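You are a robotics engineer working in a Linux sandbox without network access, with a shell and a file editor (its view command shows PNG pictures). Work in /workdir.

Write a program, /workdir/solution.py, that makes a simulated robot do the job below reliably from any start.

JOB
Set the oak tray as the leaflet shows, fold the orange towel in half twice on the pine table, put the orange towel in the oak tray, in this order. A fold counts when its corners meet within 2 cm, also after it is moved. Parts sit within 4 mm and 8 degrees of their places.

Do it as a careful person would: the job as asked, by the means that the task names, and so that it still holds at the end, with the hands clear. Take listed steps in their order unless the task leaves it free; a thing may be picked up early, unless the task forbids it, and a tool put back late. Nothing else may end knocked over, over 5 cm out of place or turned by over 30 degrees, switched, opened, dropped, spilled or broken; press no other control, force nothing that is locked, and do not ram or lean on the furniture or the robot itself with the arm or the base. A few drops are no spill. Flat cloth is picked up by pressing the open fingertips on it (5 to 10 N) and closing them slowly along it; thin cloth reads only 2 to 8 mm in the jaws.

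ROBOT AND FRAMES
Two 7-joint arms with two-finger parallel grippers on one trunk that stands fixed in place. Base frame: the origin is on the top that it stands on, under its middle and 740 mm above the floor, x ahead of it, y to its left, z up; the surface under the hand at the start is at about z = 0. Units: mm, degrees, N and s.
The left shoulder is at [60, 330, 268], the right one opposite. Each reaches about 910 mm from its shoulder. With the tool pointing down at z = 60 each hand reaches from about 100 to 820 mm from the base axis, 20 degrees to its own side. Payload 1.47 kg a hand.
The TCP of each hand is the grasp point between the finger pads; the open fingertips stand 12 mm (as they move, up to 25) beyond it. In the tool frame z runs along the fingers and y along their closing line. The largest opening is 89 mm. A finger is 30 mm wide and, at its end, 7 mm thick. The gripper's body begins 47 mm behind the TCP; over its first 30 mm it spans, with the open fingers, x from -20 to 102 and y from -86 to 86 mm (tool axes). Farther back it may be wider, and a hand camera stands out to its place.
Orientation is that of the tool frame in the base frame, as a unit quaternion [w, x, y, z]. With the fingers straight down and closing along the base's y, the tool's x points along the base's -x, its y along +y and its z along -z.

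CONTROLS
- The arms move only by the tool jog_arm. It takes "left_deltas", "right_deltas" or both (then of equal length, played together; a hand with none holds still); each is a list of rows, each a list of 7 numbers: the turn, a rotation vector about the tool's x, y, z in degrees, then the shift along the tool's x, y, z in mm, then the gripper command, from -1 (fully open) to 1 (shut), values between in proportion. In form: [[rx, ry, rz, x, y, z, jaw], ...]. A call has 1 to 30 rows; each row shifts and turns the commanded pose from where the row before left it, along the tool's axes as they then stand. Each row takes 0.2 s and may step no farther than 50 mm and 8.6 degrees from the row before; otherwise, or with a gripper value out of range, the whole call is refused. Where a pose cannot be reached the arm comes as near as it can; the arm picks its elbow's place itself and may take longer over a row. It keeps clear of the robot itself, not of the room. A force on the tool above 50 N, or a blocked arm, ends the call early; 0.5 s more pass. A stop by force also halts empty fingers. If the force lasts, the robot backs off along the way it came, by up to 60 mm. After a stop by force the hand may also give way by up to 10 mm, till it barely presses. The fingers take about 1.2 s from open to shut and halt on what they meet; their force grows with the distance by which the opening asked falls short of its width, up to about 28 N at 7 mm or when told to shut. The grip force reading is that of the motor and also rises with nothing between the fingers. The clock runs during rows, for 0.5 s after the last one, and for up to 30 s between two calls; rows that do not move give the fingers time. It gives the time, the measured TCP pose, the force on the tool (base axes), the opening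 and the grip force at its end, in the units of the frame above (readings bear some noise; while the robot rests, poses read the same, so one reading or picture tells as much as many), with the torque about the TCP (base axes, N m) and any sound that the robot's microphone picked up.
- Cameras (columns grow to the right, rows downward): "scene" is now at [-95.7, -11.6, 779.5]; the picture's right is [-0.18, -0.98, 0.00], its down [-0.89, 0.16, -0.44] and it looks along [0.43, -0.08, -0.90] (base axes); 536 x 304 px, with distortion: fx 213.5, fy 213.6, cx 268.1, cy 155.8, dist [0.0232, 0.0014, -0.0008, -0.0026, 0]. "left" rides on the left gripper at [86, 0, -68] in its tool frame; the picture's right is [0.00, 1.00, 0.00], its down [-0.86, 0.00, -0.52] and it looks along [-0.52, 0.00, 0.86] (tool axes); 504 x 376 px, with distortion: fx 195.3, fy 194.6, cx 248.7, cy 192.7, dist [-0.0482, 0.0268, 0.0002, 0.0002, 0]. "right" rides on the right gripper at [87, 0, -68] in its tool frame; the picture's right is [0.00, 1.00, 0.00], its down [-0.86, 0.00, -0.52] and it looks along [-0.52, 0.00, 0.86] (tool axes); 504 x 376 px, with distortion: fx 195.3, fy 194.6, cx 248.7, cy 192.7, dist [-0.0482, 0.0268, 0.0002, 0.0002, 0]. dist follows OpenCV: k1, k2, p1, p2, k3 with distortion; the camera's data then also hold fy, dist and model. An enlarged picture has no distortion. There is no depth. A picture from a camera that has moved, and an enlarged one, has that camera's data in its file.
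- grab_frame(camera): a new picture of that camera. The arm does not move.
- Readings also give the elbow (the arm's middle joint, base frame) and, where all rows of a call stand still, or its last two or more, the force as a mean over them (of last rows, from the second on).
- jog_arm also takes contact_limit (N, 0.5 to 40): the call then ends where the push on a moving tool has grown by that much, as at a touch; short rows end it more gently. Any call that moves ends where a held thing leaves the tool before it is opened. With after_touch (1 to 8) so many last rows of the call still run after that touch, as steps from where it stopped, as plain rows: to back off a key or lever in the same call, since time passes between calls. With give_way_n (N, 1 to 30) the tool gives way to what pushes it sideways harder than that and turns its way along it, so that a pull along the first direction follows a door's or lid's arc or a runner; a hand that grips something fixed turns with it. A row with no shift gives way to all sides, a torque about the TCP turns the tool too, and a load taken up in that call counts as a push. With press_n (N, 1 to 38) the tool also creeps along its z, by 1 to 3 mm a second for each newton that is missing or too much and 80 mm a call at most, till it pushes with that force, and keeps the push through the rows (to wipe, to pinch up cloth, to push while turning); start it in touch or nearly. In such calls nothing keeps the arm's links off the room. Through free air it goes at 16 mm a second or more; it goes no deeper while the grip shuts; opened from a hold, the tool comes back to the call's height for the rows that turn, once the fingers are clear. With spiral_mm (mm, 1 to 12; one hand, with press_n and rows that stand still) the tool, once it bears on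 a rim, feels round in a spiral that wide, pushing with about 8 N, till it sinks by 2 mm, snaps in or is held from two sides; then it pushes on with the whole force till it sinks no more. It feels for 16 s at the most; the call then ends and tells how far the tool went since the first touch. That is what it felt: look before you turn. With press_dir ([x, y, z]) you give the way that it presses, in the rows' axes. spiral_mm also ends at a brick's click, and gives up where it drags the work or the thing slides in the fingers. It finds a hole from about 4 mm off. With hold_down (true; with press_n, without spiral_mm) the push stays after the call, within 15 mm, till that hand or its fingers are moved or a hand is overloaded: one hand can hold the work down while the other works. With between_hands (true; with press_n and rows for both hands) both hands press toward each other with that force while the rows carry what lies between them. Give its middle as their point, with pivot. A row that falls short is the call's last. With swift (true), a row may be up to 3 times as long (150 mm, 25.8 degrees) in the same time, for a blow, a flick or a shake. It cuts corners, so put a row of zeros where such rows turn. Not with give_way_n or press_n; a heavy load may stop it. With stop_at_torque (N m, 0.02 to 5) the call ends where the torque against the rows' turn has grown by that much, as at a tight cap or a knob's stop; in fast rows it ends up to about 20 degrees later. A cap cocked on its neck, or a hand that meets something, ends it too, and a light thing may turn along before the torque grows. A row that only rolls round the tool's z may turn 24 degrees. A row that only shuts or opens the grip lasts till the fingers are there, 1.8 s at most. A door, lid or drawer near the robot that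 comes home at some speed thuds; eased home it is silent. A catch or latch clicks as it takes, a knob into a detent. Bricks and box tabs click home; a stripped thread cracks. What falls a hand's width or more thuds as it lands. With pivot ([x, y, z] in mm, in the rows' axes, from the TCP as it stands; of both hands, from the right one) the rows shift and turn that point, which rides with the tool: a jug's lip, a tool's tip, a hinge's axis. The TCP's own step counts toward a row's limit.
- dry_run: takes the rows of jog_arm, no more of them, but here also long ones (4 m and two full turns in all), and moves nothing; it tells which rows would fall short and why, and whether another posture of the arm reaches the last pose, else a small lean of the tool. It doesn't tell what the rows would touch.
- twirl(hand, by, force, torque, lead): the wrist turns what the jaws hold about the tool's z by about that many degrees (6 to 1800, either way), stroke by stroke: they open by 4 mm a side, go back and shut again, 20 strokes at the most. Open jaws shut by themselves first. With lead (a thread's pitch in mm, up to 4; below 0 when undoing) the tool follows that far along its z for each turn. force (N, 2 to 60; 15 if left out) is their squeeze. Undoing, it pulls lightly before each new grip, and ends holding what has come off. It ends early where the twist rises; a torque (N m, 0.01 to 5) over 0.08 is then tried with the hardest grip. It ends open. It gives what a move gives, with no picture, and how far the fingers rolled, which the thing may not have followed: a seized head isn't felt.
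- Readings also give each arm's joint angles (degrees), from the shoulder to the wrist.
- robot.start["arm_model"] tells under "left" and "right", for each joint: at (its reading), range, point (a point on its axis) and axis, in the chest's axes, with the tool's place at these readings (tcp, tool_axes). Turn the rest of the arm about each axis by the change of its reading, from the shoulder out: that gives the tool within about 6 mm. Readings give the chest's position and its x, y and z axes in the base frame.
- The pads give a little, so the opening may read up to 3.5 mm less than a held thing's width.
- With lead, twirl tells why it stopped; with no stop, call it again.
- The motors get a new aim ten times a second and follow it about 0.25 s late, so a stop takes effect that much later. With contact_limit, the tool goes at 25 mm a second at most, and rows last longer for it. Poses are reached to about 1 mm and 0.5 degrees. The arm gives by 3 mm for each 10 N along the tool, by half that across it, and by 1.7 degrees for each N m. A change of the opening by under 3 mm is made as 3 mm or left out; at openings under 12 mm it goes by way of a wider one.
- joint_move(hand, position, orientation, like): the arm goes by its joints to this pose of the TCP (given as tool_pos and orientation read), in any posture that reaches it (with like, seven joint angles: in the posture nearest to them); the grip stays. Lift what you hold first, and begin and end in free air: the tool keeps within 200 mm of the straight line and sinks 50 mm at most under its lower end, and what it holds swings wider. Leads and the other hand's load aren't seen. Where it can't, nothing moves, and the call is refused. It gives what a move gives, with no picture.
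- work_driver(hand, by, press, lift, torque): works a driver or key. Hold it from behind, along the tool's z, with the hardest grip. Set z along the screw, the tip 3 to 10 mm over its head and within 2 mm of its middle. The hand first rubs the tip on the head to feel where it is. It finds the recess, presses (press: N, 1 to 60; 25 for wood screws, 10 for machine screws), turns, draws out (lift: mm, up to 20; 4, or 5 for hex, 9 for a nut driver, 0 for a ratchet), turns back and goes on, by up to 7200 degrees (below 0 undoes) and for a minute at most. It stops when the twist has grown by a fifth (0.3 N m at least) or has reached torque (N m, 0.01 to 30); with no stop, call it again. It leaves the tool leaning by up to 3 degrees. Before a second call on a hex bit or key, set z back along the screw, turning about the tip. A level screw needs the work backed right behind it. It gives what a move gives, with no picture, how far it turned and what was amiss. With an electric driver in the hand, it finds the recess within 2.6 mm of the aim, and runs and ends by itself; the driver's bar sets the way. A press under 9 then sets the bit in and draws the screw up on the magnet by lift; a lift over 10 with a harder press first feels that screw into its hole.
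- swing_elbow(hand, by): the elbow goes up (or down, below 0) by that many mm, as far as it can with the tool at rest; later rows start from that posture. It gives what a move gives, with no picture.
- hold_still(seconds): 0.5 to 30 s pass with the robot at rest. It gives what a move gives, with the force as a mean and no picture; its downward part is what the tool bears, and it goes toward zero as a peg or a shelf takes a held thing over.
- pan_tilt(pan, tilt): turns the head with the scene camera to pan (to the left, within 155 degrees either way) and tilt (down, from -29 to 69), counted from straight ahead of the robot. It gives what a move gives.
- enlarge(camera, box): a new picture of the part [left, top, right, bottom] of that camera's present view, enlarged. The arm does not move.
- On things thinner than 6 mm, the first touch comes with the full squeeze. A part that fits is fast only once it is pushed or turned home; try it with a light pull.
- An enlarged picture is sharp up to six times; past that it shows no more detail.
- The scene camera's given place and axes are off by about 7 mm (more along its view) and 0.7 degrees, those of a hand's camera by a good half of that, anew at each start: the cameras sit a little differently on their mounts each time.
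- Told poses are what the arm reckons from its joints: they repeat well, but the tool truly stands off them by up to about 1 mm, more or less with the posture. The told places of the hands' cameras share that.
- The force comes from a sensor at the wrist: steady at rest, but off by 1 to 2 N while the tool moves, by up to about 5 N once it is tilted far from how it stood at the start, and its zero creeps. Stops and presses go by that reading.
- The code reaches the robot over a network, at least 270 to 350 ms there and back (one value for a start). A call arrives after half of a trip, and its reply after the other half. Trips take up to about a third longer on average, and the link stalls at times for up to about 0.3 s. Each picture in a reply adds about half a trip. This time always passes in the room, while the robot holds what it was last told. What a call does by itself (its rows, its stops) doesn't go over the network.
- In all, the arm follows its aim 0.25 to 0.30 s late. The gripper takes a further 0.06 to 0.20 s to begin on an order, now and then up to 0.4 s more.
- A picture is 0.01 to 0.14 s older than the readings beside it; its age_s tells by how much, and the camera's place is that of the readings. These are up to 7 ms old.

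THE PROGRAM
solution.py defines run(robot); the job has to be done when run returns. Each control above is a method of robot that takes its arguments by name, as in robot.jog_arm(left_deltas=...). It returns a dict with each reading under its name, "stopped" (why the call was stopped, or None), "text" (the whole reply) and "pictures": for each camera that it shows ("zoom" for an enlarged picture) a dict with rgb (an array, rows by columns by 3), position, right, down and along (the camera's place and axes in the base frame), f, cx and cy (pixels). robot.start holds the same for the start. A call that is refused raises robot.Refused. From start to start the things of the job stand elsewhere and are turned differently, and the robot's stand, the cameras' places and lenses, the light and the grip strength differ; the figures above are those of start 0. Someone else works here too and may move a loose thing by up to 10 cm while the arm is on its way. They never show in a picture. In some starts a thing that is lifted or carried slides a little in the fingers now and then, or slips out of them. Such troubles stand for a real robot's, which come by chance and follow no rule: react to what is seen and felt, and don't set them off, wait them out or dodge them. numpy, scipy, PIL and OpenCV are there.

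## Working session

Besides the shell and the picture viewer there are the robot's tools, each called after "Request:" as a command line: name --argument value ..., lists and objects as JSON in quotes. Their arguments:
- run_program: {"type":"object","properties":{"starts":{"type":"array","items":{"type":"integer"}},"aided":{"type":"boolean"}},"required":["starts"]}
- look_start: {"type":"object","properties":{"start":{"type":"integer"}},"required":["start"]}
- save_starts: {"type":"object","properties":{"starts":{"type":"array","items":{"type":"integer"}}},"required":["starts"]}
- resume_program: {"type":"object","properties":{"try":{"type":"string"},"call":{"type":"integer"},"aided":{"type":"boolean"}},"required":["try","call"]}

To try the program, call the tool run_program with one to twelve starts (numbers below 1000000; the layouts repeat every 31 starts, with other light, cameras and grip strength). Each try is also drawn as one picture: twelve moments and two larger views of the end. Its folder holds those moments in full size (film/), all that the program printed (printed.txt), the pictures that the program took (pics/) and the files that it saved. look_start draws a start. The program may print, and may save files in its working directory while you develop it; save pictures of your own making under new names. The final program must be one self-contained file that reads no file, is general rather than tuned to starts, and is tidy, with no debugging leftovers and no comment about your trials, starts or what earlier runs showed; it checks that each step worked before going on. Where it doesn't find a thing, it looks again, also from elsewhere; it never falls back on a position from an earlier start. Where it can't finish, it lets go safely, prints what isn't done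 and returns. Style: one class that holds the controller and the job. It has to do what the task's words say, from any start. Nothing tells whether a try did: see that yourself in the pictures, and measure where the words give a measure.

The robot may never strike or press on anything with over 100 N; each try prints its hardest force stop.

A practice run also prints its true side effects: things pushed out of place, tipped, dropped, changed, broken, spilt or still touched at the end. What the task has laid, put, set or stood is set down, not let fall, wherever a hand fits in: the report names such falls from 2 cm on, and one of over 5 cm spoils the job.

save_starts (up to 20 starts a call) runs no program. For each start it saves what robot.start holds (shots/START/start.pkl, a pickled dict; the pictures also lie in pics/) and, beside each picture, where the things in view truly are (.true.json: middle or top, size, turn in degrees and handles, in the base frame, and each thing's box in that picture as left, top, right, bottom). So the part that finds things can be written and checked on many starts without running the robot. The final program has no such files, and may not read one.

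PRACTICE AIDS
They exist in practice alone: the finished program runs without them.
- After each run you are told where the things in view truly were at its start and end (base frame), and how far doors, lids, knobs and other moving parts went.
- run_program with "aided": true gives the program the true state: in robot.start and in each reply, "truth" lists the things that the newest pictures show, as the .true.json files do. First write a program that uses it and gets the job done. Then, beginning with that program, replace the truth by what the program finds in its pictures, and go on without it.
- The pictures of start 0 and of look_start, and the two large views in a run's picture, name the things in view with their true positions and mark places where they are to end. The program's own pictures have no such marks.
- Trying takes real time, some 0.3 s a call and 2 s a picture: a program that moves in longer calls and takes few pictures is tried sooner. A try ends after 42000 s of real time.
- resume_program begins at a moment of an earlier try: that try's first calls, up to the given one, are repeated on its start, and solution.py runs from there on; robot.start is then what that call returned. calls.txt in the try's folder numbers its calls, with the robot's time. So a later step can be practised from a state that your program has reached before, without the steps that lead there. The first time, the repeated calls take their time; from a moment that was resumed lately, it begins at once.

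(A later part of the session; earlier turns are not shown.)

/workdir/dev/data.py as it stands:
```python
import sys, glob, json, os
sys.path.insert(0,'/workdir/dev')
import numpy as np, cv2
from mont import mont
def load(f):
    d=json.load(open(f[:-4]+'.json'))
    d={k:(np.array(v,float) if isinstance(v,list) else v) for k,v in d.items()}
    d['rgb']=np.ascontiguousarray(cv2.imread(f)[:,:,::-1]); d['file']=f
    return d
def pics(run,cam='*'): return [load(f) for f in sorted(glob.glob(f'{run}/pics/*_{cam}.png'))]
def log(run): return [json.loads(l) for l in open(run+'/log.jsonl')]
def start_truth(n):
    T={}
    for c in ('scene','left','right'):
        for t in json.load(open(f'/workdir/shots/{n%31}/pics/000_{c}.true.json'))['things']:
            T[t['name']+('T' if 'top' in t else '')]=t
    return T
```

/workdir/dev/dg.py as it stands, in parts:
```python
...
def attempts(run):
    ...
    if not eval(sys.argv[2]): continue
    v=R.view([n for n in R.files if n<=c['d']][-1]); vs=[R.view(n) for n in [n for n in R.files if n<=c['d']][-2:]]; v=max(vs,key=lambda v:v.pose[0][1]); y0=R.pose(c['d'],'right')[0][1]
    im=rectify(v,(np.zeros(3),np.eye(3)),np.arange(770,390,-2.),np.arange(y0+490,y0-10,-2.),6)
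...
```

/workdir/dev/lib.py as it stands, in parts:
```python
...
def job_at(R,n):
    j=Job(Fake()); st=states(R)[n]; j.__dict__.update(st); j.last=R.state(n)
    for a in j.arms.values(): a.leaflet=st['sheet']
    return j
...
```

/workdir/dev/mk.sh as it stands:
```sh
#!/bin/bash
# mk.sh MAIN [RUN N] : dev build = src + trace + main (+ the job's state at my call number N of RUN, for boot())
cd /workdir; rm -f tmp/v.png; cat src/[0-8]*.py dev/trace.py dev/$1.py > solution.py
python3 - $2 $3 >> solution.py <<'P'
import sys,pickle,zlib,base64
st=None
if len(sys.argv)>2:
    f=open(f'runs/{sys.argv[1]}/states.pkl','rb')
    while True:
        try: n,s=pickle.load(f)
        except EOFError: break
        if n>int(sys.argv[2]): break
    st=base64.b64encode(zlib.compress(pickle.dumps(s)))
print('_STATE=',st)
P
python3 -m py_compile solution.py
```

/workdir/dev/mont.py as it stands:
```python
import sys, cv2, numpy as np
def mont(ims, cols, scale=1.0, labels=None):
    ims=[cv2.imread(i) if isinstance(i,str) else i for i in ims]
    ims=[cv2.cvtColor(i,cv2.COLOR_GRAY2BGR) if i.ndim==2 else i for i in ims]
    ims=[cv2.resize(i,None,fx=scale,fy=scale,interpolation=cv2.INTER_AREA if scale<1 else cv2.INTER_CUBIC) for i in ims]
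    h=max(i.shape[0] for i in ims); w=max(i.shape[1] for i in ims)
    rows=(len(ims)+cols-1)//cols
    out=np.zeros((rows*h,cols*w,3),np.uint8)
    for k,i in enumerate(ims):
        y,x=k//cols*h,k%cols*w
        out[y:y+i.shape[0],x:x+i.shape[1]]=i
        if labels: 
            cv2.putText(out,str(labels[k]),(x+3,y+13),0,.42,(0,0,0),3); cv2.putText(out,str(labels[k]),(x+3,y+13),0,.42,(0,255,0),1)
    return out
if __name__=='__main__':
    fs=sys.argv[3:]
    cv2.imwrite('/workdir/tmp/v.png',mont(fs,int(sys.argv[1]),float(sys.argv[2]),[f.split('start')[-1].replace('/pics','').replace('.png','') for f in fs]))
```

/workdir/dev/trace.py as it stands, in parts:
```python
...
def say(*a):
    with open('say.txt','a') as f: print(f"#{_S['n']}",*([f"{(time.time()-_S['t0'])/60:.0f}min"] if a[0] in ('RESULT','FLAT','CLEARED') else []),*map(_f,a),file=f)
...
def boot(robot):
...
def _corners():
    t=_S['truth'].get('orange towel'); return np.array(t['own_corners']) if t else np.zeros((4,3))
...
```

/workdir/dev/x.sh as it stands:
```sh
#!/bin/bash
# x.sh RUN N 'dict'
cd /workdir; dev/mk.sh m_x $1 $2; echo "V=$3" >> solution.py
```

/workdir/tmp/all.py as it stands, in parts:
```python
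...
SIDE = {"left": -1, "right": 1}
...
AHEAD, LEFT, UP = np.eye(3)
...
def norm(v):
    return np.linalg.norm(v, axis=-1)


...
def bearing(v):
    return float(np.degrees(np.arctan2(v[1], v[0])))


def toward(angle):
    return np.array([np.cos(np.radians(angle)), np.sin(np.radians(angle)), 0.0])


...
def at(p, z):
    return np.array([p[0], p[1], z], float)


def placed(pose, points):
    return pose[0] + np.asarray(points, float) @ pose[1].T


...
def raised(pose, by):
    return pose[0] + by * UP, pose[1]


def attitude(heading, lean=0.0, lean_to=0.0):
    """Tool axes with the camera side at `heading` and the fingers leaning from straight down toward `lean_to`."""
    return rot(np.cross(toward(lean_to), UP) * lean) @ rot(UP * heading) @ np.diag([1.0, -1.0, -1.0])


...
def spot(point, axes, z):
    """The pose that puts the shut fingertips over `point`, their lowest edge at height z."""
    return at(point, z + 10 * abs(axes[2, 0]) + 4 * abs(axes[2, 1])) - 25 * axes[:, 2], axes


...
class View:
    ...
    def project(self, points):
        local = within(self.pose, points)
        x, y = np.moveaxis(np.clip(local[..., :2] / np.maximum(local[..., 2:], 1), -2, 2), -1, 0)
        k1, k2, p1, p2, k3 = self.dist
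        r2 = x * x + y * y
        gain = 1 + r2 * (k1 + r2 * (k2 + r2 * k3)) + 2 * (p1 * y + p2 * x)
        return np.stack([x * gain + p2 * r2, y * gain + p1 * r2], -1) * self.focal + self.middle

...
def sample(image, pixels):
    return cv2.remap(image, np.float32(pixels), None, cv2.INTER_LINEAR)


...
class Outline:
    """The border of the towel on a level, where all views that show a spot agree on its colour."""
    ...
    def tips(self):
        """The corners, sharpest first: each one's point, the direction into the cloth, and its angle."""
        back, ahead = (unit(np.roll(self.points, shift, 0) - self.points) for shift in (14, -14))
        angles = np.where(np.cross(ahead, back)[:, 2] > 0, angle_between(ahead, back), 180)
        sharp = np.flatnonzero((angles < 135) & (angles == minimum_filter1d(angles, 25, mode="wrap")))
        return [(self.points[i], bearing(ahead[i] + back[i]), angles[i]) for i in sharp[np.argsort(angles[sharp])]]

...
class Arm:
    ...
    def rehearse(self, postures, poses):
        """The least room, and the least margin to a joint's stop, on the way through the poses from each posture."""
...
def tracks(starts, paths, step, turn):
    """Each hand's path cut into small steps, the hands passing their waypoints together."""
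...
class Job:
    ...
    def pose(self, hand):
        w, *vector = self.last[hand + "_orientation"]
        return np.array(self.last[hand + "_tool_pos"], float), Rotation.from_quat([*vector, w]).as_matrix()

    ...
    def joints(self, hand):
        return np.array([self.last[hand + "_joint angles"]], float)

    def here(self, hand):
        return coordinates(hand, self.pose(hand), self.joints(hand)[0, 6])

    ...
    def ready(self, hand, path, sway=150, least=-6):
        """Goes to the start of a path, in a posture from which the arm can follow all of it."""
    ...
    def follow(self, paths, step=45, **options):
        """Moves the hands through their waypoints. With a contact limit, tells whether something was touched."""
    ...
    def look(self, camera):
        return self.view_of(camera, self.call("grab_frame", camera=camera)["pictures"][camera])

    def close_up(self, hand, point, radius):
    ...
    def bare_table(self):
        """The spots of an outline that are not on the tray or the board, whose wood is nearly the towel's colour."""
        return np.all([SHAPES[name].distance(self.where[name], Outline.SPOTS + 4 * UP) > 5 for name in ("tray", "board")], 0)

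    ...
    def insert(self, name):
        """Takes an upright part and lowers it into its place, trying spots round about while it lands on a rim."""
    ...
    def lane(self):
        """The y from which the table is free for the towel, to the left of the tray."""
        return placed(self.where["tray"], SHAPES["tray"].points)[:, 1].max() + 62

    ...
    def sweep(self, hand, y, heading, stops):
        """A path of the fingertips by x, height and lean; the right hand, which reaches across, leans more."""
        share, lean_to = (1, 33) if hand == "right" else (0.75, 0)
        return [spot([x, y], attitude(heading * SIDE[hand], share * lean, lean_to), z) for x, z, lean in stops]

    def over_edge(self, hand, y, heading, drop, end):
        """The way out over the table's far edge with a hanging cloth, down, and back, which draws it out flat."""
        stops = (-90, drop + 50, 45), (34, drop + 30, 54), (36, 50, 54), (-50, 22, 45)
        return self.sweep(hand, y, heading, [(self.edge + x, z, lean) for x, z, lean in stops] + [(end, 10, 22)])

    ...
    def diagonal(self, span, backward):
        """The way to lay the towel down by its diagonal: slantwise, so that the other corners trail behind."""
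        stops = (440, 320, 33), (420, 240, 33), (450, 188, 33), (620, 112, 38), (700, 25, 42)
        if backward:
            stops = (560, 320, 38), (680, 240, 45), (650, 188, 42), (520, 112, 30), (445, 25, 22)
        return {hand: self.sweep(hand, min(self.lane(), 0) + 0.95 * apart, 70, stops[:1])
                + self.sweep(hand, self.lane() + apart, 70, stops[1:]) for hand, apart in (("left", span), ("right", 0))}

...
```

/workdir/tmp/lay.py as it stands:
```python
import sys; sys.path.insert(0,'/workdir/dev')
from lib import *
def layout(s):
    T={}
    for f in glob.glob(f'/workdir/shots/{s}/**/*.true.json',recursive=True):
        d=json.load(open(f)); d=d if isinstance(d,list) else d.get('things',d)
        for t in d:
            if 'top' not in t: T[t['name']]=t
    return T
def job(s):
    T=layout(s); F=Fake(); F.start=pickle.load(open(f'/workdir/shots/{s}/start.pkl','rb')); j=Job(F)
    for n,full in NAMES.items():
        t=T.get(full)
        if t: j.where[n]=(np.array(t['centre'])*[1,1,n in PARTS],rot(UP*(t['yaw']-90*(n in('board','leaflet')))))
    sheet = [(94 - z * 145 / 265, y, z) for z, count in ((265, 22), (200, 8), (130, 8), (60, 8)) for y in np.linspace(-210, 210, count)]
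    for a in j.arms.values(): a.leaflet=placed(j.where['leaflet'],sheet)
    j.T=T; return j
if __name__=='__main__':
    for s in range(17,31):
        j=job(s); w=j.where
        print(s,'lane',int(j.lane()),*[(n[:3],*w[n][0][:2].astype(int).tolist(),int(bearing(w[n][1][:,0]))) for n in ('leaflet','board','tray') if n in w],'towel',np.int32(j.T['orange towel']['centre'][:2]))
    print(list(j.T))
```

View /workdir/tmp/v.png

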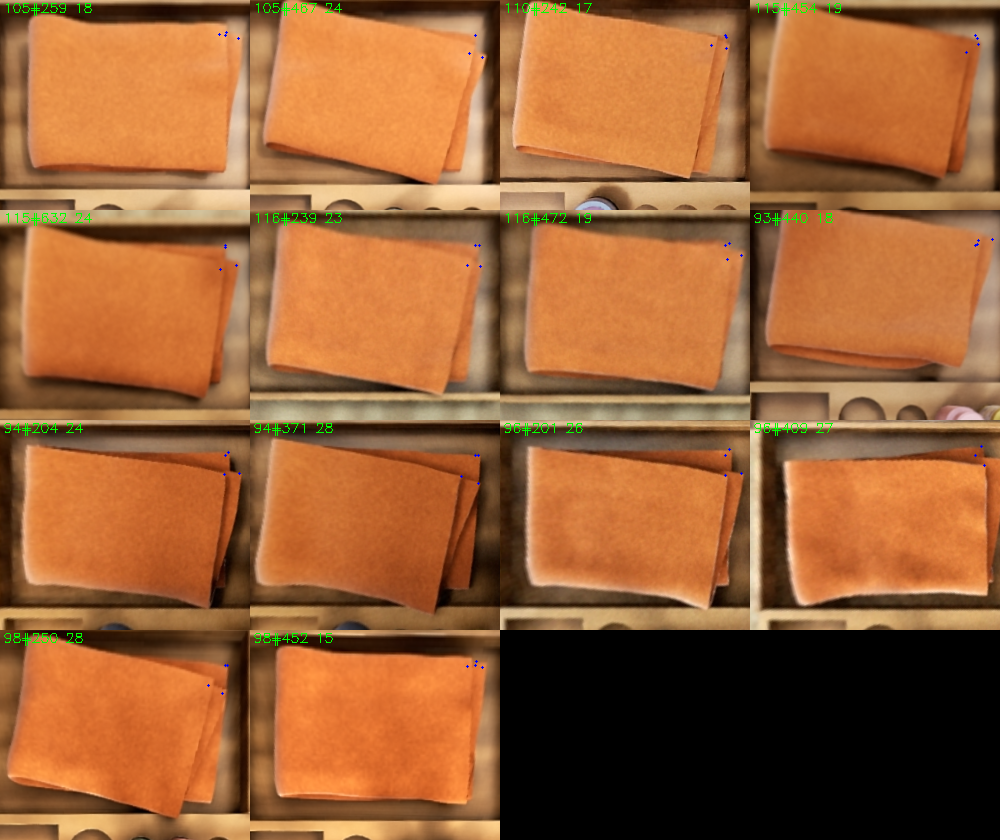

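```bash
cd /workdir; sed -i "s/y0=R.pose(c\['d'\],'right')\[0\]\[1\]/y0=int(R.pose(c['d'],'right')[0][1])/" dev/dg.py; python3 dev/dg.py 081 "c['a']<900 and not c['back']"
```

```text
21
```

View /workdir/tmp/v.png

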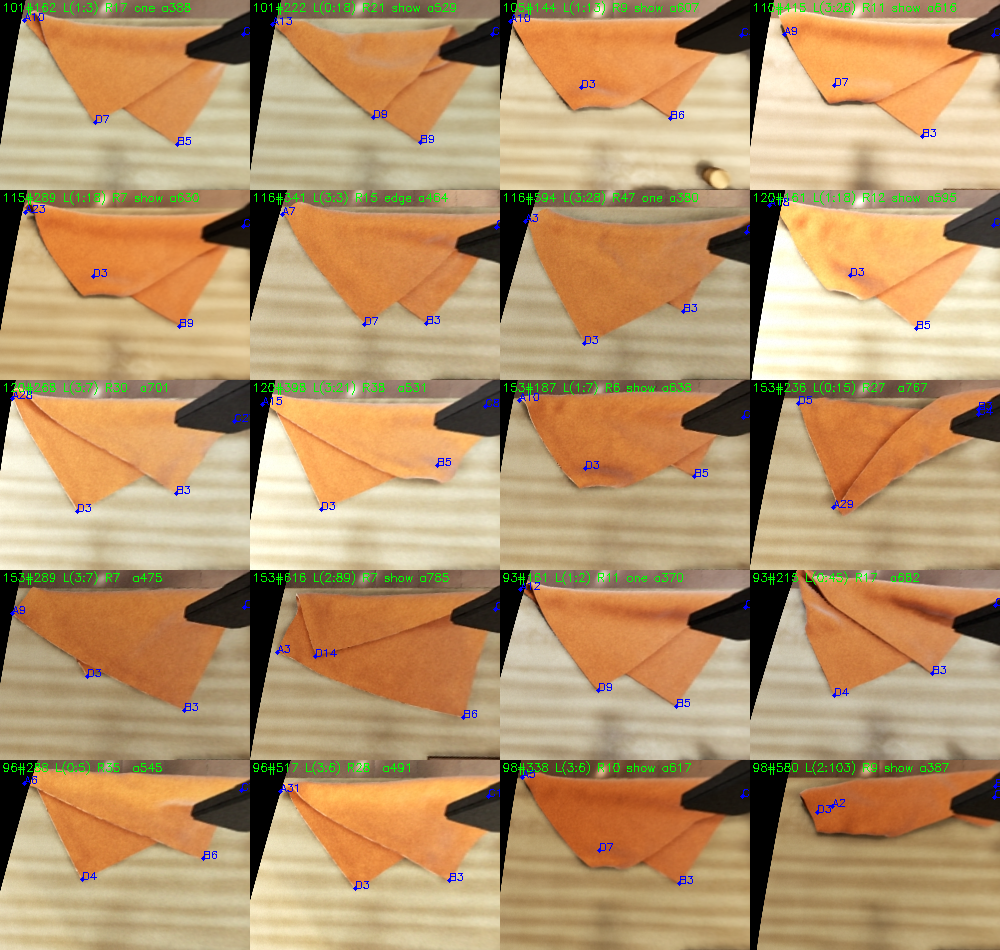

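```bash
cd /workdir; grep -m1 caught runs/081_start105/say.txt runs/081_start153/say.txt runs/081_start120/say.txt| cut -c1-60; cat > dev/m_x.py <<'E'
@guarded
def run(robot):
    j=boot(robot); span=V['span']; k=_corners(); r=norm(k-j.pose('right')[0]).argmin(); o=[r^1,r^3]
    def show(tag):
        j.look('scene'); t=placed(j.pose('left'),25*UP); say('at',tag,t[::2].astype(int),'D,B',(_corners()[o]-t*[1,0,0])[:,::2].astype(int))
    for hd,ll,stops in V['tries']:
        for i,((x,z,lean),l) in enumerate(zip(stops,ll)):
            y0=j.lane() if i else min(j.lane(),0); P={'left':[spot([x,y0+span*(1 if i else .95)],attitude(hd,l,0),z)],'right':j.sweep('right',y0,70,[(x,z,lean)])}
            j.follow(P,step=25)
            if i==0:
                j.ready('right',P['right']+j.sweep('right',j.lane(),70,stops[1:]),sway=50); j.ready('left',P['left']+[spot([x,j.lane()+span],attitude(hd,l,0),z) for (x,z,_),l in zip(stops,ll)],sway=50)
            show(i)
        j.close_up('right',np.array([560,j.lane()+250,0]),250); say('')
        j.follow({h:[raised(j.pose(h),60)] for h in SIDE})
E
n=$(grep -m1 caught runs/081_start105/say.txt | cut -c2-4); echo $n; dev/x.sh 081_start105 $n "dict(span=457,tries=[(-70,(25,25,25,28,31),S:=((440,320,33),(420,240,33),(450,188,33),(620,112,38),(700,25,42))),(-90,(0,0,0,5,15),S),(-105,(-10,-10,-5,5,15),S),(-90,(0,0,0,5,15),((440,320,33),(420,265,33),(560,200,35),(660,112,38),(700,25,42)))])"
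```

```text
runs/081_start105/say.txt:#128 TOWEL caught 457 [[498,139,25
runs/081_start153/say.txt:#172 TOWEL caught 450 [[531,130,24
runs/081_start120/say.txt:#146 TOWEL caught 420 [[572,77,263
128
```

Request:
resume_program --try "081_start105" --call 128 --aided true

```text
start 105: the program ran to its end; ended at 354 s after 64 calls; force stops 0; side effects: wt towel is still touched; picture: runs/082_start105/film.png
truly, at the start (base frame, mm): oak tray middle [573.0, -148.0, 12.0], turned 89.0 degrees; teal miniature middle [437.0, 41.0, 14.0], turned 88.0 degrees; pink miniature middle [371.0, 213.0, 14.0], turned -1.0 degrees; yellow miniature middle [345.0, 35.0, 44.0], turned 90.0 degrees; stoneware crock middle [345.0, -30.0, 31.0], turned 90.0 degrees; wide cork middle [418.0, 107.0, 11.0], turned -75.0 degrees; china dish middle [311.0, -276.0, 19.0], turned -45.0 degrees; olive soap tablet middle [312.0, -110.0, 19.0], turned -143.0 degrees; orange towel middle [633.0, 265.0, 23.0], its own corners [[617.0, 337.0, 3.0], [528.0, 230.0, 15.0], [718.0, 216.0, 3.0], [637.0, 337.0, 79.0]], 29% lying open; pine table top [340.0, -10.0, 0.0], turned -90.0 degrees; oak tray top [572.0, -186.0, 6.0], turned 89.0 degrees; toiletries board middle [345.0, -50.0, 4.0], turned 90.0 degrees; oak tray leaflet middle [168.0, 2.0, 133.0], turned 90.0 degrees
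truly, at the end (base frame, mm): oak tray middle [573.0, -148.0, 12.0], turned 89.0 degrees; teal miniature middle [545.0, -57.0, 42.0], turned -4.0 degrees; pink miniature middle [371.0, 213.0, 14.0], turned -1.0 degrees; yellow miniature middle [345.0, 35.0, 44.0], turned 90.0 degrees; stoneware crock middle [345.0, -30.0, 31.0], turned 90.0 degrees; wide cork middle [418.0, 107.0, 11.0], turned -75.0 degrees; china dish middle [311.0, -276.0, 19.0], turned -45.0 degrees; olive soap tablet middle [312.0, -110.0, 19.0], turned -143.0 degrees; orange towel middle [679.0, 276.0, 47.0], its own corners [[574.0, 191.0, 6.0], [695.0, 518.0, 102.0], [601.0, 378.0, 7.0], [699.0, 45.0, 91.0]], 36% lying open; pine table top [340.0, -10.0, 0.0], turned -90.0 degrees; oak tray top [572.0, -186.0, 6.0], turned 89.0 degrees; toiletries board middle [345.0, -50.0, 4.0], turned 90.0 degrees
```

```bash
cd /workdir; cut -c1-150 runs/082*/say.txt
```

```text
#11 at 0 [440,323] D,B [[3,212],[-8,132]]
#13 at 1 [419,241] D,B [[37,62],[0,58]]
#15 at 2 [450,191] D,B [[28,10],[-12,9]]
#17 at 3 [620,115] D,B [[-118,7],[-99,6]]
#19 at 4 [699,28] D,B [[-191,7],[-170,5]]
#20 
#25 at 0 [440,320] D,B [[28,135],[-5,127]]
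#27 at 1 [420,238] D,B [[27,61],[0,55]]
#29 at 2 [449,189] D,B [[27,9],[8,3]]
#31 at 3 [619,111] D,B [[-113,7],[-105,6]]
#33 at 4 [699,26] D,B [[-183,7],[-174,5]]
#34 
#39 at 0 [439,320] D,B [[26,137],[-2,128]]
#41 at 1 [419,242] D,B [[20,64],[-4,57]]
#43 at 2 [449,188] D,B [[26,13],[-7,5]]
#45 at 3 [620,113] D,B [[-114,7],[-105,6]]
#47 at 4 [700,26] D,B [[-187,6],[-176,5]]
#48 
#54 at 0 [439,319] D,B [[30,136],[-2,128]]
#56 at 1 [419,265] D,B [[28,87],[0,81]]
#58 at 2 [560,200] D,B [[23,22],[-23,21]]
#60 at 3 [660,111] D,B [[-57,7],[-86,6]]
#62 at 4 [699,26] D,B [[-96,6],[-125,6]]
#63 
```

```bash
cd /workdir; cat > dev/m_x.py <<'E'
@guarded
def run(robot):
    j=boot(robot); span=V['span']; k=_corners(); r=norm(k-j.pose('right')[0]).argmin(); o=[r^1,r^3]
    def show(tag):
        j.look('scene'); t=placed(j.pose('left'),25*UP); say('at',tag,j.last['time_s'],t[::2].astype(int),'D,B',(_corners()[o]-t*[1,0,0]).astype(int))
    paths=j.diagonal(span,False); j.follow({h:p[:1] for h,p in paths.items()},step=35)
    for i in range(V['looks']): show(i)
    j.follow({h:p[1:] for h,p in paths.items()},step=25); show('end')
E
dev/x.sh 081_start105 128 "dict(span=457,looks=7)"
```

```text
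(no output)
```

Request:
resume_program --try "081_start105" --call 128 --aided true

```text
start 105: the program ran to its end; ended at 283 s after 13 calls; force stops 0; side effects: wt towel is still touched; picture: runs/083_start105/film.png
truly, at the start (base frame, mm): oak tray middle [573.0, -148.0, 12.0], turned 89.0 degrees; teal miniature middle [437.0, 41.0, 14.0], turned 88.0 degrees; pink miniature middle [371.0, 213.0, 14.0], turned -1.0 degrees; yellow miniature middle [345.0, 35.0, 44.0], turned 90.0 degrees; stoneware crock middle [345.0, -30.0, 31.0], turned 90.0 degrees; wide cork middle [418.0, 107.0, 11.0], turned -75.0 degrees; china dish middle [311.0, -276.0, 19.0], turned -45.0 degrees; olive soap tablet middle [312.0, -110.0, 19.0], turned -143.0 degrees; orange towel middle [633.0, 265.0, 23.0], its own corners [[617.0, 337.0, 3.0], [528.0, 230.0, 15.0], [718.0, 216.0, 3.0], [637.0, 337.0, 79.0]], 29% lying open; pine table top [340.0, -10.0, 0.0], turned -90.0 degrees; oak tray top [572.0, -186.0, 6.0], turned 89.0 degrees; toiletries board middle [345.0, -50.0, 4.0], turned 90.0 degrees; oak tray leaflet middle [168.0, 2.0, 133.0], turned 90.0 degrees
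truly, at the end (base frame, mm): oak tray middle [573.0, -148.0, 12.0], turned 89.0 degrees; teal miniature middle [545.0, -57.0, 42.0], turned -4.0 degrees; pink miniature middle [371.0, 213.0, 14.0], turned -1.0 degrees; yellow miniature middle [345.0, 35.0, 44.0], turned 90.0 degrees; stoneware crock middle [345.0, -30.0, 31.0], turned 90.0 degrees; wide cork middle [418.0, 107.0, 11.0], turned -75.0 degrees; china dish middle [311.0, -276.0, 19.0], turned -45.0 degrees; olive soap tablet middle [312.0, -110.0, 19.0], turned -143.0 degrees; orange towel middle [655.0, 276.0, 15.0], its own corners [[532.0, 188.0, 6.0], [689.0, 517.0, 38.0], [595.0, 367.0, 3.0], [700.0, 47.0, 31.0]], 52% lying open; pine table top [340.0, -10.0, 0.0], turned -90.0 degrees; oak tray top [572.0, -186.0, 6.0], turned 89.0 degrees; toiletries board middle [345.0, -50.0, 4.0], turned 90.0 degrees
```

```bash
cd /workdir; cut -c1-150 runs/083*/say.txt; sed -n '128,140p' runs/081_start105/calls.txt | cut -c1-100
```

```text
#5 at 0 273 [439,323] D,B [[27,311,134],[-17,125,133]]
#6 at 1 273 [439,323] D,B [[27,311,134],[-19,125,133]]
#7 at 2 273 [439,323] D,B [[29,311,134],[-18,125,133]]
#8 at 3 273 [439,323] D,B [[27,311,134],[-18,125,133]]
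#9 at 4 273 [439,323] D,B [[27,311,134],[-16,125,132]]
#10 at 5 273 [439,323] D,B [[27,311,134],[-18,125,133]]
#11 at 6 273 [439,323] D,B [[27,311,134],[-17,125,133]]
#13 at end 282 [699,28] D,B [[-104,367,3],[-167,188,6]]
128 267.3 s jog_arm
129 270.9 s jog_arm
130 273.8 s joint_move
131 275.5 s joint_move
132 277.2 s joint_move
133 278.9 s joint_move
134 280.0 s jog_arm
135 281.1 s jog_arm
136 286.2 s jog_arm
137 287.3 s jog_arm
138 289.2 s jog_arm
139 290.7 s jog_arm
140 291.8 s jog_arm
```

```bash
cd /workdir; cat > dev/m_x.py <<'E'
@guarded
def run(robot):
    j=boot(robot); k=_corners(); r=norm(k-j.pose('right')[0]).argmin(); o=[r^1,r^3]
    def rel(): j.look('scene'); t=placed(j.pose('left'),25*UP); return (_corners()[o]-t)[:,::2].astype(int)
    paths=j.diagonal(V['span'],False); j.follow({h:p[:1] for h,p in paths.items()},step=35)
    for slack in V['slack']:
      for name,stops,step in V['tries']:
        P={h:j.sweep(h,j.lane()+a,70,[(440,320,33),*stops]) for h,a in (('left',V['span']-slack),('right',0))}
        j.follow({h:p[:1] for h,p in P.items()},step=45); a=rel()
        j.follow({h:p[1:] for h,p in P.items()},step=step,**({'swift':True} if step>50 else {})); say(slack,name,step,a,rel())
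E
dev/x.sh 081_start105 128 "dict(span=457,slack=(0,30),tries=[('now',S:=((420,240,33),(450,188,33),(620,112,38),(700,25,42)),25),('now',S,49),('flat',((410,270,33),(410,215,33),(630,150,38),(700,70,42),(705,25,42)),35),('line',L:=((410,270,33),(680,100,40),(700,25,42)),49),('line',L,100)])"
```

```text
(no output)
```

Request:
resume_program --try "081_start105" --call 128 --aided true

```text
start 105: the program ran to its end; ended at 281 s after 8 calls; force stops 0; side effects: wt towel is still touched; picture: runs/084_start105/film.png
truly, at the start (base frame, mm): oak tray middle [573.0, -148.0, 12.0], turned 89.0 degrees; teal miniature middle [437.0, 41.0, 14.0], turned 88.0 degrees; pink miniature middle [371.0, 213.0, 14.0], turned -1.0 degrees; yellow miniature middle [345.0, 35.0, 44.0], turned 90.0 degrees; stoneware crock middle [345.0, -30.0, 31.0], turned 90.0 degrees; wide cork middle [418.0, 107.0, 11.0], turned -75.0 degrees; china dish middle [311.0, -276.0, 19.0], turned -45.0 degrees; olive soap tablet middle [312.0, -110.0, 19.0], turned -143.0 degrees; orange towel middle [633.0, 265.0, 23.0], its own corners [[617.0, 337.0, 3.0], [528.0, 230.0, 15.0], [718.0, 216.0, 3.0], [637.0, 337.0, 79.0]], 29% lying open; pine table top [340.0, -10.0, 0.0], turned -90.0 degrees; oak tray top [572.0, -186.0, 6.0], turned 89.0 degrees; toiletries board middle [345.0, -50.0, 4.0], turned 90.0 degrees; oak tray leaflet middle [168.0, 2.0, 133.0], turned 90.0 degrees
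truly, at the end (base frame, mm): oak tray middle [573.0, -148.0, 12.0], turned 89.0 degrees; teal miniature middle [545.0, -57.0, 42.0], turned -4.0 degrees; pink miniature middle [371.0, 213.0, 14.0], turned -1.0 degrees; yellow miniature middle [345.0, 35.0, 44.0], turned 90.0 degrees; stoneware crock middle [345.0, -30.0, 31.0], turned 90.0 degrees; wide cork middle [418.0, 107.0, 11.0], turned -75.0 degrees; china dish middle [311.0, -276.0, 19.0], turned -45.0 degrees; olive soap tablet middle [312.0, -110.0, 19.0], turned -143.0 degrees; orange towel middle [656.0, 277.0, 14.0], its own corners [[528.0, 190.0, 5.0], [690.0, 517.0, 39.0], [511.0, 365.0, 8.0], [698.0, 45.0, 31.0]], 56% lying open; pine table top [340.0, -10.0, 0.0], turned -90.0 degrees; oak tray top [572.0, -186.0, 6.0], turned 89.0 degrees; toiletries board middle [345.0, -50.0, 4.0], turned 90.0 degrees
```

```bash
cd /workdir; cut -c1-150 runs/084*/say.txt
```

```text
#8 0 now 25 [[26,-183],[-14,-182]] [[-190,-21],[-173,-24]]
#8 SETBACK the right arm would run out of room
```

```bash
cd /workdir; python3 - <<'E'
s=open('dev/m_x.py').read()
s=s.replace("    for slack in","    j.ready('right',paths['right']+j.over_edge('right',j.lane(),45,280,450),sway=50)\n    for slack in")
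s=s.replace("j.follow({h:p[:1] for h,p in P.items()},step=45); a=rel()","j.follow({h:p[:1] for h,p in P.items()},step=45); j.ready('right',P['right']+P['right'][:1],sway=50); a=rel()")
open('dev/m_x.py','w').write(s)
E
dev/x.sh 081_start105 128 "dict(span=457,slack=(0,30),tries=[('now',S:=((420,240,33),(450,188,33),(620,112,38),(700,25,42)),25),('now',S,49),('flat',((420,270,33),(420,215,33),(630,150,38),(700,70,42),(705,25,42)),35),('line',L:=((420,270,33),(680,100,40),(700,25,42)),49),('line',L,100)])"
```

```text
(no output)
```

Request:
resume_program --try "081_start105" --call 128 --aided true

```text
start 105: the program ran to its end; ended at 372 s after 59 calls; force stops 0; side effects: wt towel is still touched; picture: runs/085_start105/film.png
truly, at the start (base frame, mm): oak tray middle [573.0, -148.0, 12.0], turned 89.0 degrees; teal miniature middle [437.0, 41.0, 14.0], turned 88.0 degrees; pink miniature middle [371.0, 213.0, 14.0], turned -1.0 degrees; yellow miniature middle [345.0, 35.0, 44.0], turned 90.0 degrees; stoneware crock middle [345.0, -30.0, 31.0], turned 90.0 degrees; wide cork middle [418.0, 107.0, 11.0], turned -75.0 degrees; china dish middle [311.0, -276.0, 19.0], turned -45.0 degrees; olive soap tablet middle [312.0, -110.0, 19.0], turned -143.0 degrees; orange towel middle [633.0, 265.0, 23.0], its own corners [[617.0, 337.0, 3.0], [528.0, 230.0, 15.0], [718.0, 216.0, 3.0], [637.0, 337.0, 79.0]], 29% lying open; pine table top [340.0, -10.0, 0.0], turned -90.0 degrees; oak tray top [572.0, -186.0, 6.0], turned 89.0 degrees; toiletries board middle [345.0, -50.0, 4.0], turned 90.0 degrees; oak tray leaflet middle [168.0, 2.0, 133.0], turned 90.0 degrees
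truly, at the end (base frame, mm): oak tray middle [573.0, -148.0, 12.0], turned 89.0 degrees; teal miniature middle [545.0, -57.0, 42.0], turned -4.0 degrees; pink miniature middle [371.0, 213.0, 14.0], turned -1.0 degrees; yellow miniature middle [345.0, 35.0, 44.0], turned 90.0 degrees; stoneware crock middle [345.0, -30.0, 31.0], turned 90.0 degrees; wide cork middle [418.0, 107.0, 11.0], turned -75.0 degrees; china dish middle [311.0, -276.0, 19.0], turned -45.0 degrees; olive soap tablet middle [312.0, -110.0, 19.0], turned -143.0 degrees; orange towel middle [680.0, 262.0, 16.0], its own corners [[574.0, 173.0, 6.0], [687.0, 490.0, 38.0], [589.0, 361.0, 10.0], [699.0, 47.0, 32.0]], 40% lying open; pine table top [340.0, -10.0, 0.0], turned -90.0 degrees; oak tray top [572.0, -186.0, 6.0], turned 89.0 degrees; toiletries board middle [345.0, -50.0, 4.0], turned 90.0 degrees
```

```bash
cd /workdir; cut -c1-150 runs/085*/say.txt
```

```text
#14 0 now 25 [[29,-181],[-9,-182]] [[-186,-20],[-172,-24]]
#19 0 now 49 [[13,-183],[-14,-182]] [[-183,-18],[-174,-22]]
#24 0 flat 35 [[13,-182],[-3,-184]] [[-139,-18],[-129,-21]]
#29 0 line 49 [[14,-183],[-12,-183]] [[-130,-18],[-135,-21]]
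#34 0 line 100 [[18,-184],[-7,-185]] [[-101,-21],[-113,-23]]
#39 30 now 25 [[34,-190],[-23,-189]] [[-195,-19],[-184,-23]]
#44 30 now 49 [[25,-190],[-30,-188]] [[-194,-17],[-184,-21]]
#49 30 flat 35 [[10,-194],[-40,-188]] [[-154,-19],[-147,-22]]
#54 30 line 49 [[28,-191],[-14,-192]] [[-126,-19],[-145,-23]]
#59 30 line 100 [[2,-193],[-37,-186]] [[-109,-17],[-124,-21]]
```

```bash
cd /workdir; cat > tmp/a3.py <<'E'
import sys; sys.path.insert(0,'dev')
from dg import *
def seam(views,tip,end):
    reach=np.arange(140,290,3.)[:,None]; out=[]
    for view in views:
        ways=np.array([toward(a) for a in bearing(end-tip)+np.arange(-12,12,.25)])[:,None]
        light=sample(view.lab,view.project(tip+reach*ways+7*UP))[...,0]; clear=sample(view.clear,view.project(tip+reach*ways+7*UP))
        dark=(np.minimum(light[:-8],light[8:])-light[4:-4]).clip(0,2)*clear[4:-4]
        out.append(cv2.dilate(dark,np.ones((5,1))).mean(1).max())
    return max(out)
for R,c in attempts('081'):
    if c['back']: continue
    vs=[R.view(n) for n in [n for n in R.files if n<=c['d']][-2:]]; j=job_at(R,c['d']); o=Outline(vs,4,j.bare_table()); span=c['span']; lane=j.lane()
    A,D,B=[min(o.tips(),key=lambda t:norm(t[0]-[x,lane+s*span,0]))[0] for x,s in ((715,1),(500,.67),(520,.3))]; C=np.array([700,lane,0])
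    print(R.d[14:],c['d'],c['a'],c['msg'],'%.2f %.2f'%(seam(vs,D,C),seam(vs,B,A)),end=' | ')
E
python3 tmp/a3.py
```

```text
101 162 388 one 0.80 0.40 | 101 222 529 show 0.05 0.74 | 101 278 1022  0.76 0.35 | 105 144 607 show 0.52 0.46 | 105 186 1065  0.87 0.49 | 105 396 1050  0.79 0.51 | 105 609 1070  0.72 0.48 | 110 101 1030  0.84 0.40 | 110 169 1061  1.40 0.40 | 110 347 1010  1.04 0.37 | 110 415 616 show 0.83 0.38 | 110 458 1046  0.29 0.36 | 115 167 1055  0.96 0.32 | 115 221 1043  1.24 0.26 | 115 289 630 show 0.51 0.32 | 115 382 1071  1.87 0.39 | 115 543 1048  0.52 0.48 | 116 166 1070  0.96 0.48 | 116 341 464 edge 0.64 0.54 | 116 399 1075  0.83 0.46 | 116 594 380 one 0.72 0.49 | 120 161 595 show 0.63 0.52 | 120 201 1034  1.40 0.58 | 120 268 701  0.34 2.00 | 120 398 531  0.37 0.71 | 153 187 638 show 0.41 0.53 | 153 236 767  1.32 0.57 | 153 289 475  0.32 0.51 | 153 537 1057  0.88 0.54 | 153 616 785 show 0.83 0.53 | 153 657 1079  0.80 0.54 | 93 161 370 one 0.68 0.56 | 93 215 682  0.52 1.80 | 93 366 1038  0.90 0.51 | 93 606 1063  0.40 0.54 | 94 132 1085  0.80 0.34 | 94 298 1062  0.65 0.42 | 94 498 1064  0.98 0.37 | 96 127 1079  0.76 0.44 | 96 288 545  0.50 1.65 | 96 517 491  0.24 2.00 | 98 176 1069  1.05 0.38 | 98 338 617 show 0.00 0.38 | 98 381 1070  0.56 0.48 | 98 580 387 show 0.39 0.38 | 98 624 672 show 0.05 0.36 | 98 665 1088  0.76 0.42 | 
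```

```bash
cd /workdir; python3 - <<'E'
import sys,os; sys.path.insert(0,'dev')
from dg import *
fs=[f"{R.d}/c{c['e']:03d}.jpg" for R,c in attempts('081') if c['a']<1000 and not c['msg']]
os.system('python3 dev/mont.py 4 .55 '+' '.join(fs))
E
```

```text
(no output)
```

View /workdir/tmp/v.png

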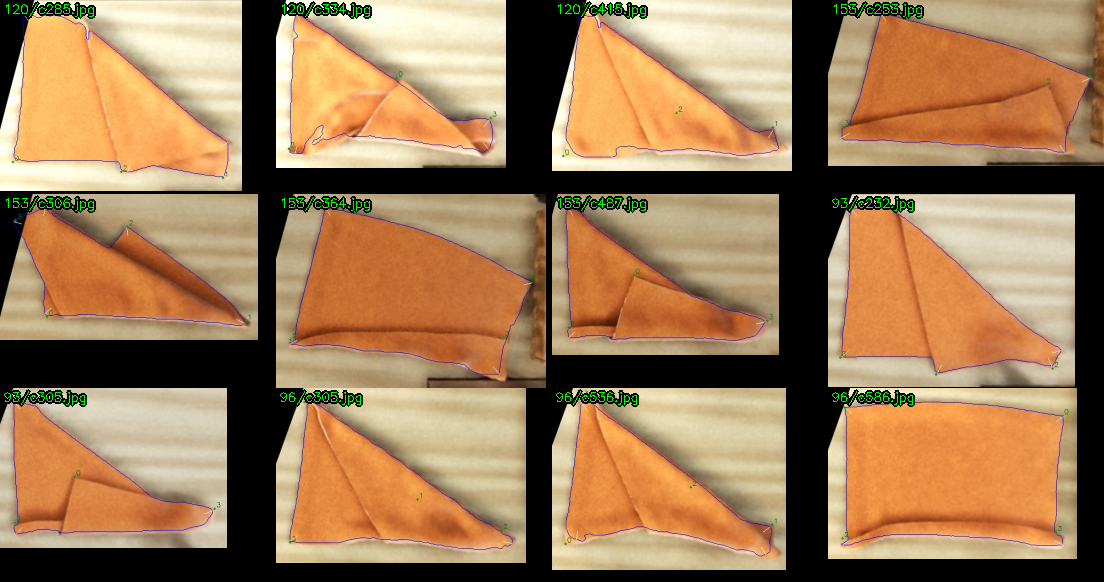

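```bash
cd /workdir; ls shots | wc -l; python3 - <<'E'
import sys,os; sys.path.insert(0,'dev')
from lib import *
for l in open('runs/081_start123/log.jsonl'):
    r=json.loads(l); print(r['n'],r.get('right_joint angles'),r.get('right_tool_pos'))
E
cat > tmp/a4.py <<'E'
import sys,os; sys.path.insert(0,'dev'); sys.path.insert(0,'tmp')
from lay import *
out=[]
for s in sorted(map(int,os.listdir('shots'))):
    try: j=job(s)
    except Exception as e: print(s,'?'); continue
    o=f"{s}:"
    for h in SIDE:
        path=[(at(j.pose(h)[0]*[.9,1,1],300),j.pose(h)[1])]+[(np.array(p[:3],float),attitude(*p[3:])) for p in j.SURVEY[h]]
        r=j.arms[h].rehearse(j.joints(h),tracks({h:j.here(h)},{h:path},45,8)[h])[:,0]; o+=f" {int(j.joints(h)[0,0])},{int(j.joints(h)[0,1])}>{r[0]:.0f}/{r[1]:.0f}"
    out.append(o)
print(*out,sep=' | ')
E
python3 tmp/a4.py
```

```text
31
1 None None
2 None None
3 [-116.6, 10.0, 120.9, 113.0, -9.2, 72.5, 62.4] [512.9, -330.1, 284.0]
4 [-174.4, 8.5, 174.5, 114.3, -0.2, 74.4, 175.4] [494.5, -330.3, 298.9]
0: 38,-18>30/20 84,-38>47/12 | 1: 61,-28>64/22 81,-28>50/14 | 2: 51,-18>67/22 61,-27>24/19 | 3: 55,-17>72/22 69,-24>24/17 | 4: 70,-38>41/22 104,-39>76/10 | 5: 83,-35>68/20 44,-13>21/20 | 6: 35,-27>23/17 47,-19>64/20 | 7: 71,-26>103/21 61,-25>34/19 | 8: 50,-34>35/22 53,-10>61/19 | 9: 40,-6>40/22 78,-34>45/14 | 10: 61,-33>54/22 62,-27>55/18 | 11: 61,-27>62/22 47,-20>36/20 | 12: 37,-22>18/19 60,-22>55/19 | 13: 38,-18>19/20 61,-24>82/19 | 14: 54,-36>33/22 21,-1>20/19 | 15: 50,-30>25/22 -33,36>-0/-5 | 16: 50,-18>48/22 75,-39>33/14 | 17: 46,-33>21/21 -33,36>12/-5 | 18: 63,-43>66/23 83,-18>50/15 | 19: 62,-36>44/22 34,-5>48/20 | 20: 37,-24>19/19 49,-20>52/20 | 21: 105,-44>89/-11 47,-19>36/20 | 22: 51,-35>25/22 -33,36>12/-5 | 23: 41,-7>35/22 60,-36>60/18 | 24: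 82,-36>53/20 25,-2>15/20 | 25: 72,-34>30/22 -44,47>24/-12 | 26: 39,-9>38/22 82,-29>46/14 | 27: 64,-38>36/22 -33,36>9/-5 | 28: 74,-33>45/22 83,-21>96/15 | 29: 82,-42>49/18 30,-4>29/20 | 30: 89,-21>28/20 -76,36>96/-1
```

Request:
save_starts --starts '[123,93,94,96,98,101,105,110,115,116,120,153,43,44,47,48,51,53,57,58]'

```text
shots/123: start.pkl, pics/000_scene.true.json, pics/000_right.true.json, pics/000_left.true.json
shots/93: start.pkl, pics/000_scene.true.json, pics/000_right.true.json, pics/000_left.true.json
shots/94: start.pkl, pics/000_scene.true.json, pics/000_right.true.json, pics/000_left.true.json
shots/96: start.pkl, pics/000_scene.true.json, pics/000_right.true.json, pics/000_left.true.json
shots/98: start.pkl, pics/000_scene.true.json, pics/000_right.true.json, pics/000_left.true.json
shots/101: start.pkl, pics/000_scene.true.json, pics/000_right.true.json, pics/000_left.true.json
shots/105: start.pkl, pics/000_scene.true.json, pics/000_right.true.json, pics/000_left.true.json
shots/110: start.pkl, pics/000_scene.true.json, pics/000_right.true.json, pics/000_left.true.json
shots/115: start.pkl, pics/000_scene.true.json, pics/000_right.true.json, pics/000_left.true.json
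shots/116: start.pkl, pics/000_scene.true.json, pics/000_right.true.json, pics/000_left.true.json
shots/120: start.pkl, pics/000_scene.true.json, pics/000_right.true.json, pics/000_left.true.json
shots/153: start.pkl, pics/000_scene.true.json, pics/000_right.true.json, pics/000_left.true.json
shots/43: start.pkl, pics/000_scene.true.json, pics/000_right.true.json, pics/000_left.true.json
shots/44: start.pkl, pics/000_scene.true.json, pics/000_right.true.json, pics/000_left.true.json
shots/47: start.pkl, pics/000_scene.true.json, pics/000_right.true.json, pics/000_left.true.json
shots/48: start.pkl, pics/000_scene.true.json, pics/000_right.true.json, pics/000_left.true.json
shots/51: start.pkl, pics/000_scene.true.json, pics/000_right.true.json, pics/000_left.true.json
shots/53: start.pkl, pics/000_scene.true.json, pics/000_right.true.json, pics/000_left.true.json
shots/57: start.pkl, pics/000_scene.true.json, pics/000_right.true.json, pics/000_left.true.json
shots/58: start.pkl, pics/000_scene.true.json, pics/000_right.true.json, pics/000_left.true.json
```

```bash
cd /workdir; python3 - <<'E'
import sys,os; sys.path.insert(0,'dev'); sys.path.insert(0,'tmp')
from lay import *
for s in (15,17,48,110,22,53,115,25,27,58,120,30,123,21,14,24,29,153):
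    j=job(s); print(s,s%31,*[(j.pose(h)[0].astype(int),j.joints(h)[0].astype(int)) for h in (['right'] if s!=21 else ['left'])][0],j.last['right_elbow'],j.where['leaflet'][0][:2])
E
head -4 runs/0*_start30/calls.txt runs/0*_start25/calls.txt 2>/dev/null | head -20
```

```text
15 15 [ 664 -330  179] [ -33   36   45   85  -26   69 -164] [250.1, -411.0, 482.0] [166.  16.]
17 17 [ 665 -330  179] [ -33   36   45   85  -26   69 -164] [249.9, -411.1, 482.0] [163.  31.]
48 17 [ 549 -329  273] [ 103  -34  -84  104  -35   81 -153] [149.1, -477.0, 510.9] [163.  31.]
110 17 [ 549 -330  260] [ 103  -34  -85  106  -35   79 -153] [148.7, -478.0, 510.9] [163.  31.]
22 22 [ 665 -330  179] [ -33   36   45   85  -26   69 -164] [249.9, -411.1, 482.1] [175.  23.]
53 22 [ 549 -330  216] [ 104  -39  -88  111  -41   74 -150] [157.9, -495.2, 496.2] [175.  23.]
115 22 [ 665 -329  179] [ -33   36   45   85  -26   69 -164] [249.9, -410.9, 482.0] [175.  23.]
25 25 [ 665 -330  216] [ -44   47   69   79  -44   82 -155] [256.9, -455.1, 453.1] [168.  41.]
27 27 [ 664 -329  179] [ -33   36   45   85  -26   69 -164] [250.2, -411.1, 481.9] [171.  21.]
58 27 [ 665 -330  215] [ -35   36   50   81  -28   75 -163] [248.1, -415.0, 483.0] [171.  21.]
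120 27 [ 665 -330  216] [ -39   40   58   80  -34   77 -160] [250.9, -430.1, 473.1] [171.  21.]
30 30 [ 549 -329  270] [ -76   36   95  104  -36   81 -153] [150.9, -481.1, 508.1] [169.  53.]
123 30 [ 549 -330  254] [ -77   28   90  107  -29   75 -157] [142.1, -455.0, 524.9] [169.  53.]
21 21 [554 342 262] [ 105  -44  -82  104  -44   85 -149] [32.1, -374.0, 560.9] [179. -20.]
14 14 [ 474 -123  241] [  21   -1    4  116    0   65 -153] [98.2, -310.0, 563.2] [170.  20.]
24 24 [453 -92 242] [  25   -2    5  117    0   65 -149] [93.1, -308.2, 562.9] [167.  13.]
29 29 [ 451 -102  263] [  30   -4    0  115    0   68 -149] [86.0, -315.0, 564.0] [170.  20.]
153 29 [383 -79 334] [  43  -13   -5  113   -1   79 -141] [50.1, -345.9, 565.0] [170.  20.]
==> runs/007_start25/calls.txt <==
1 2.6 s jog_arm
2 5.2 s joint_move
3 9.4 s joint_move
4 15.7 s jog_arm

==> runs/008_start25/calls.txt <==
1 2.6 s jog_arm
2 4.4 s joint_move
3 8.7 s joint_move
4 12.3 s jog_arm

==> runs/009_start25/calls.txt <==
1 2.6 s jog_arm
2 4.4 s joint_move
3 8.7 s joint_move
4 12.0 s jog_arm

==> runs/013_start25/calls.txt <==
1 0.2 s grab_frame
```

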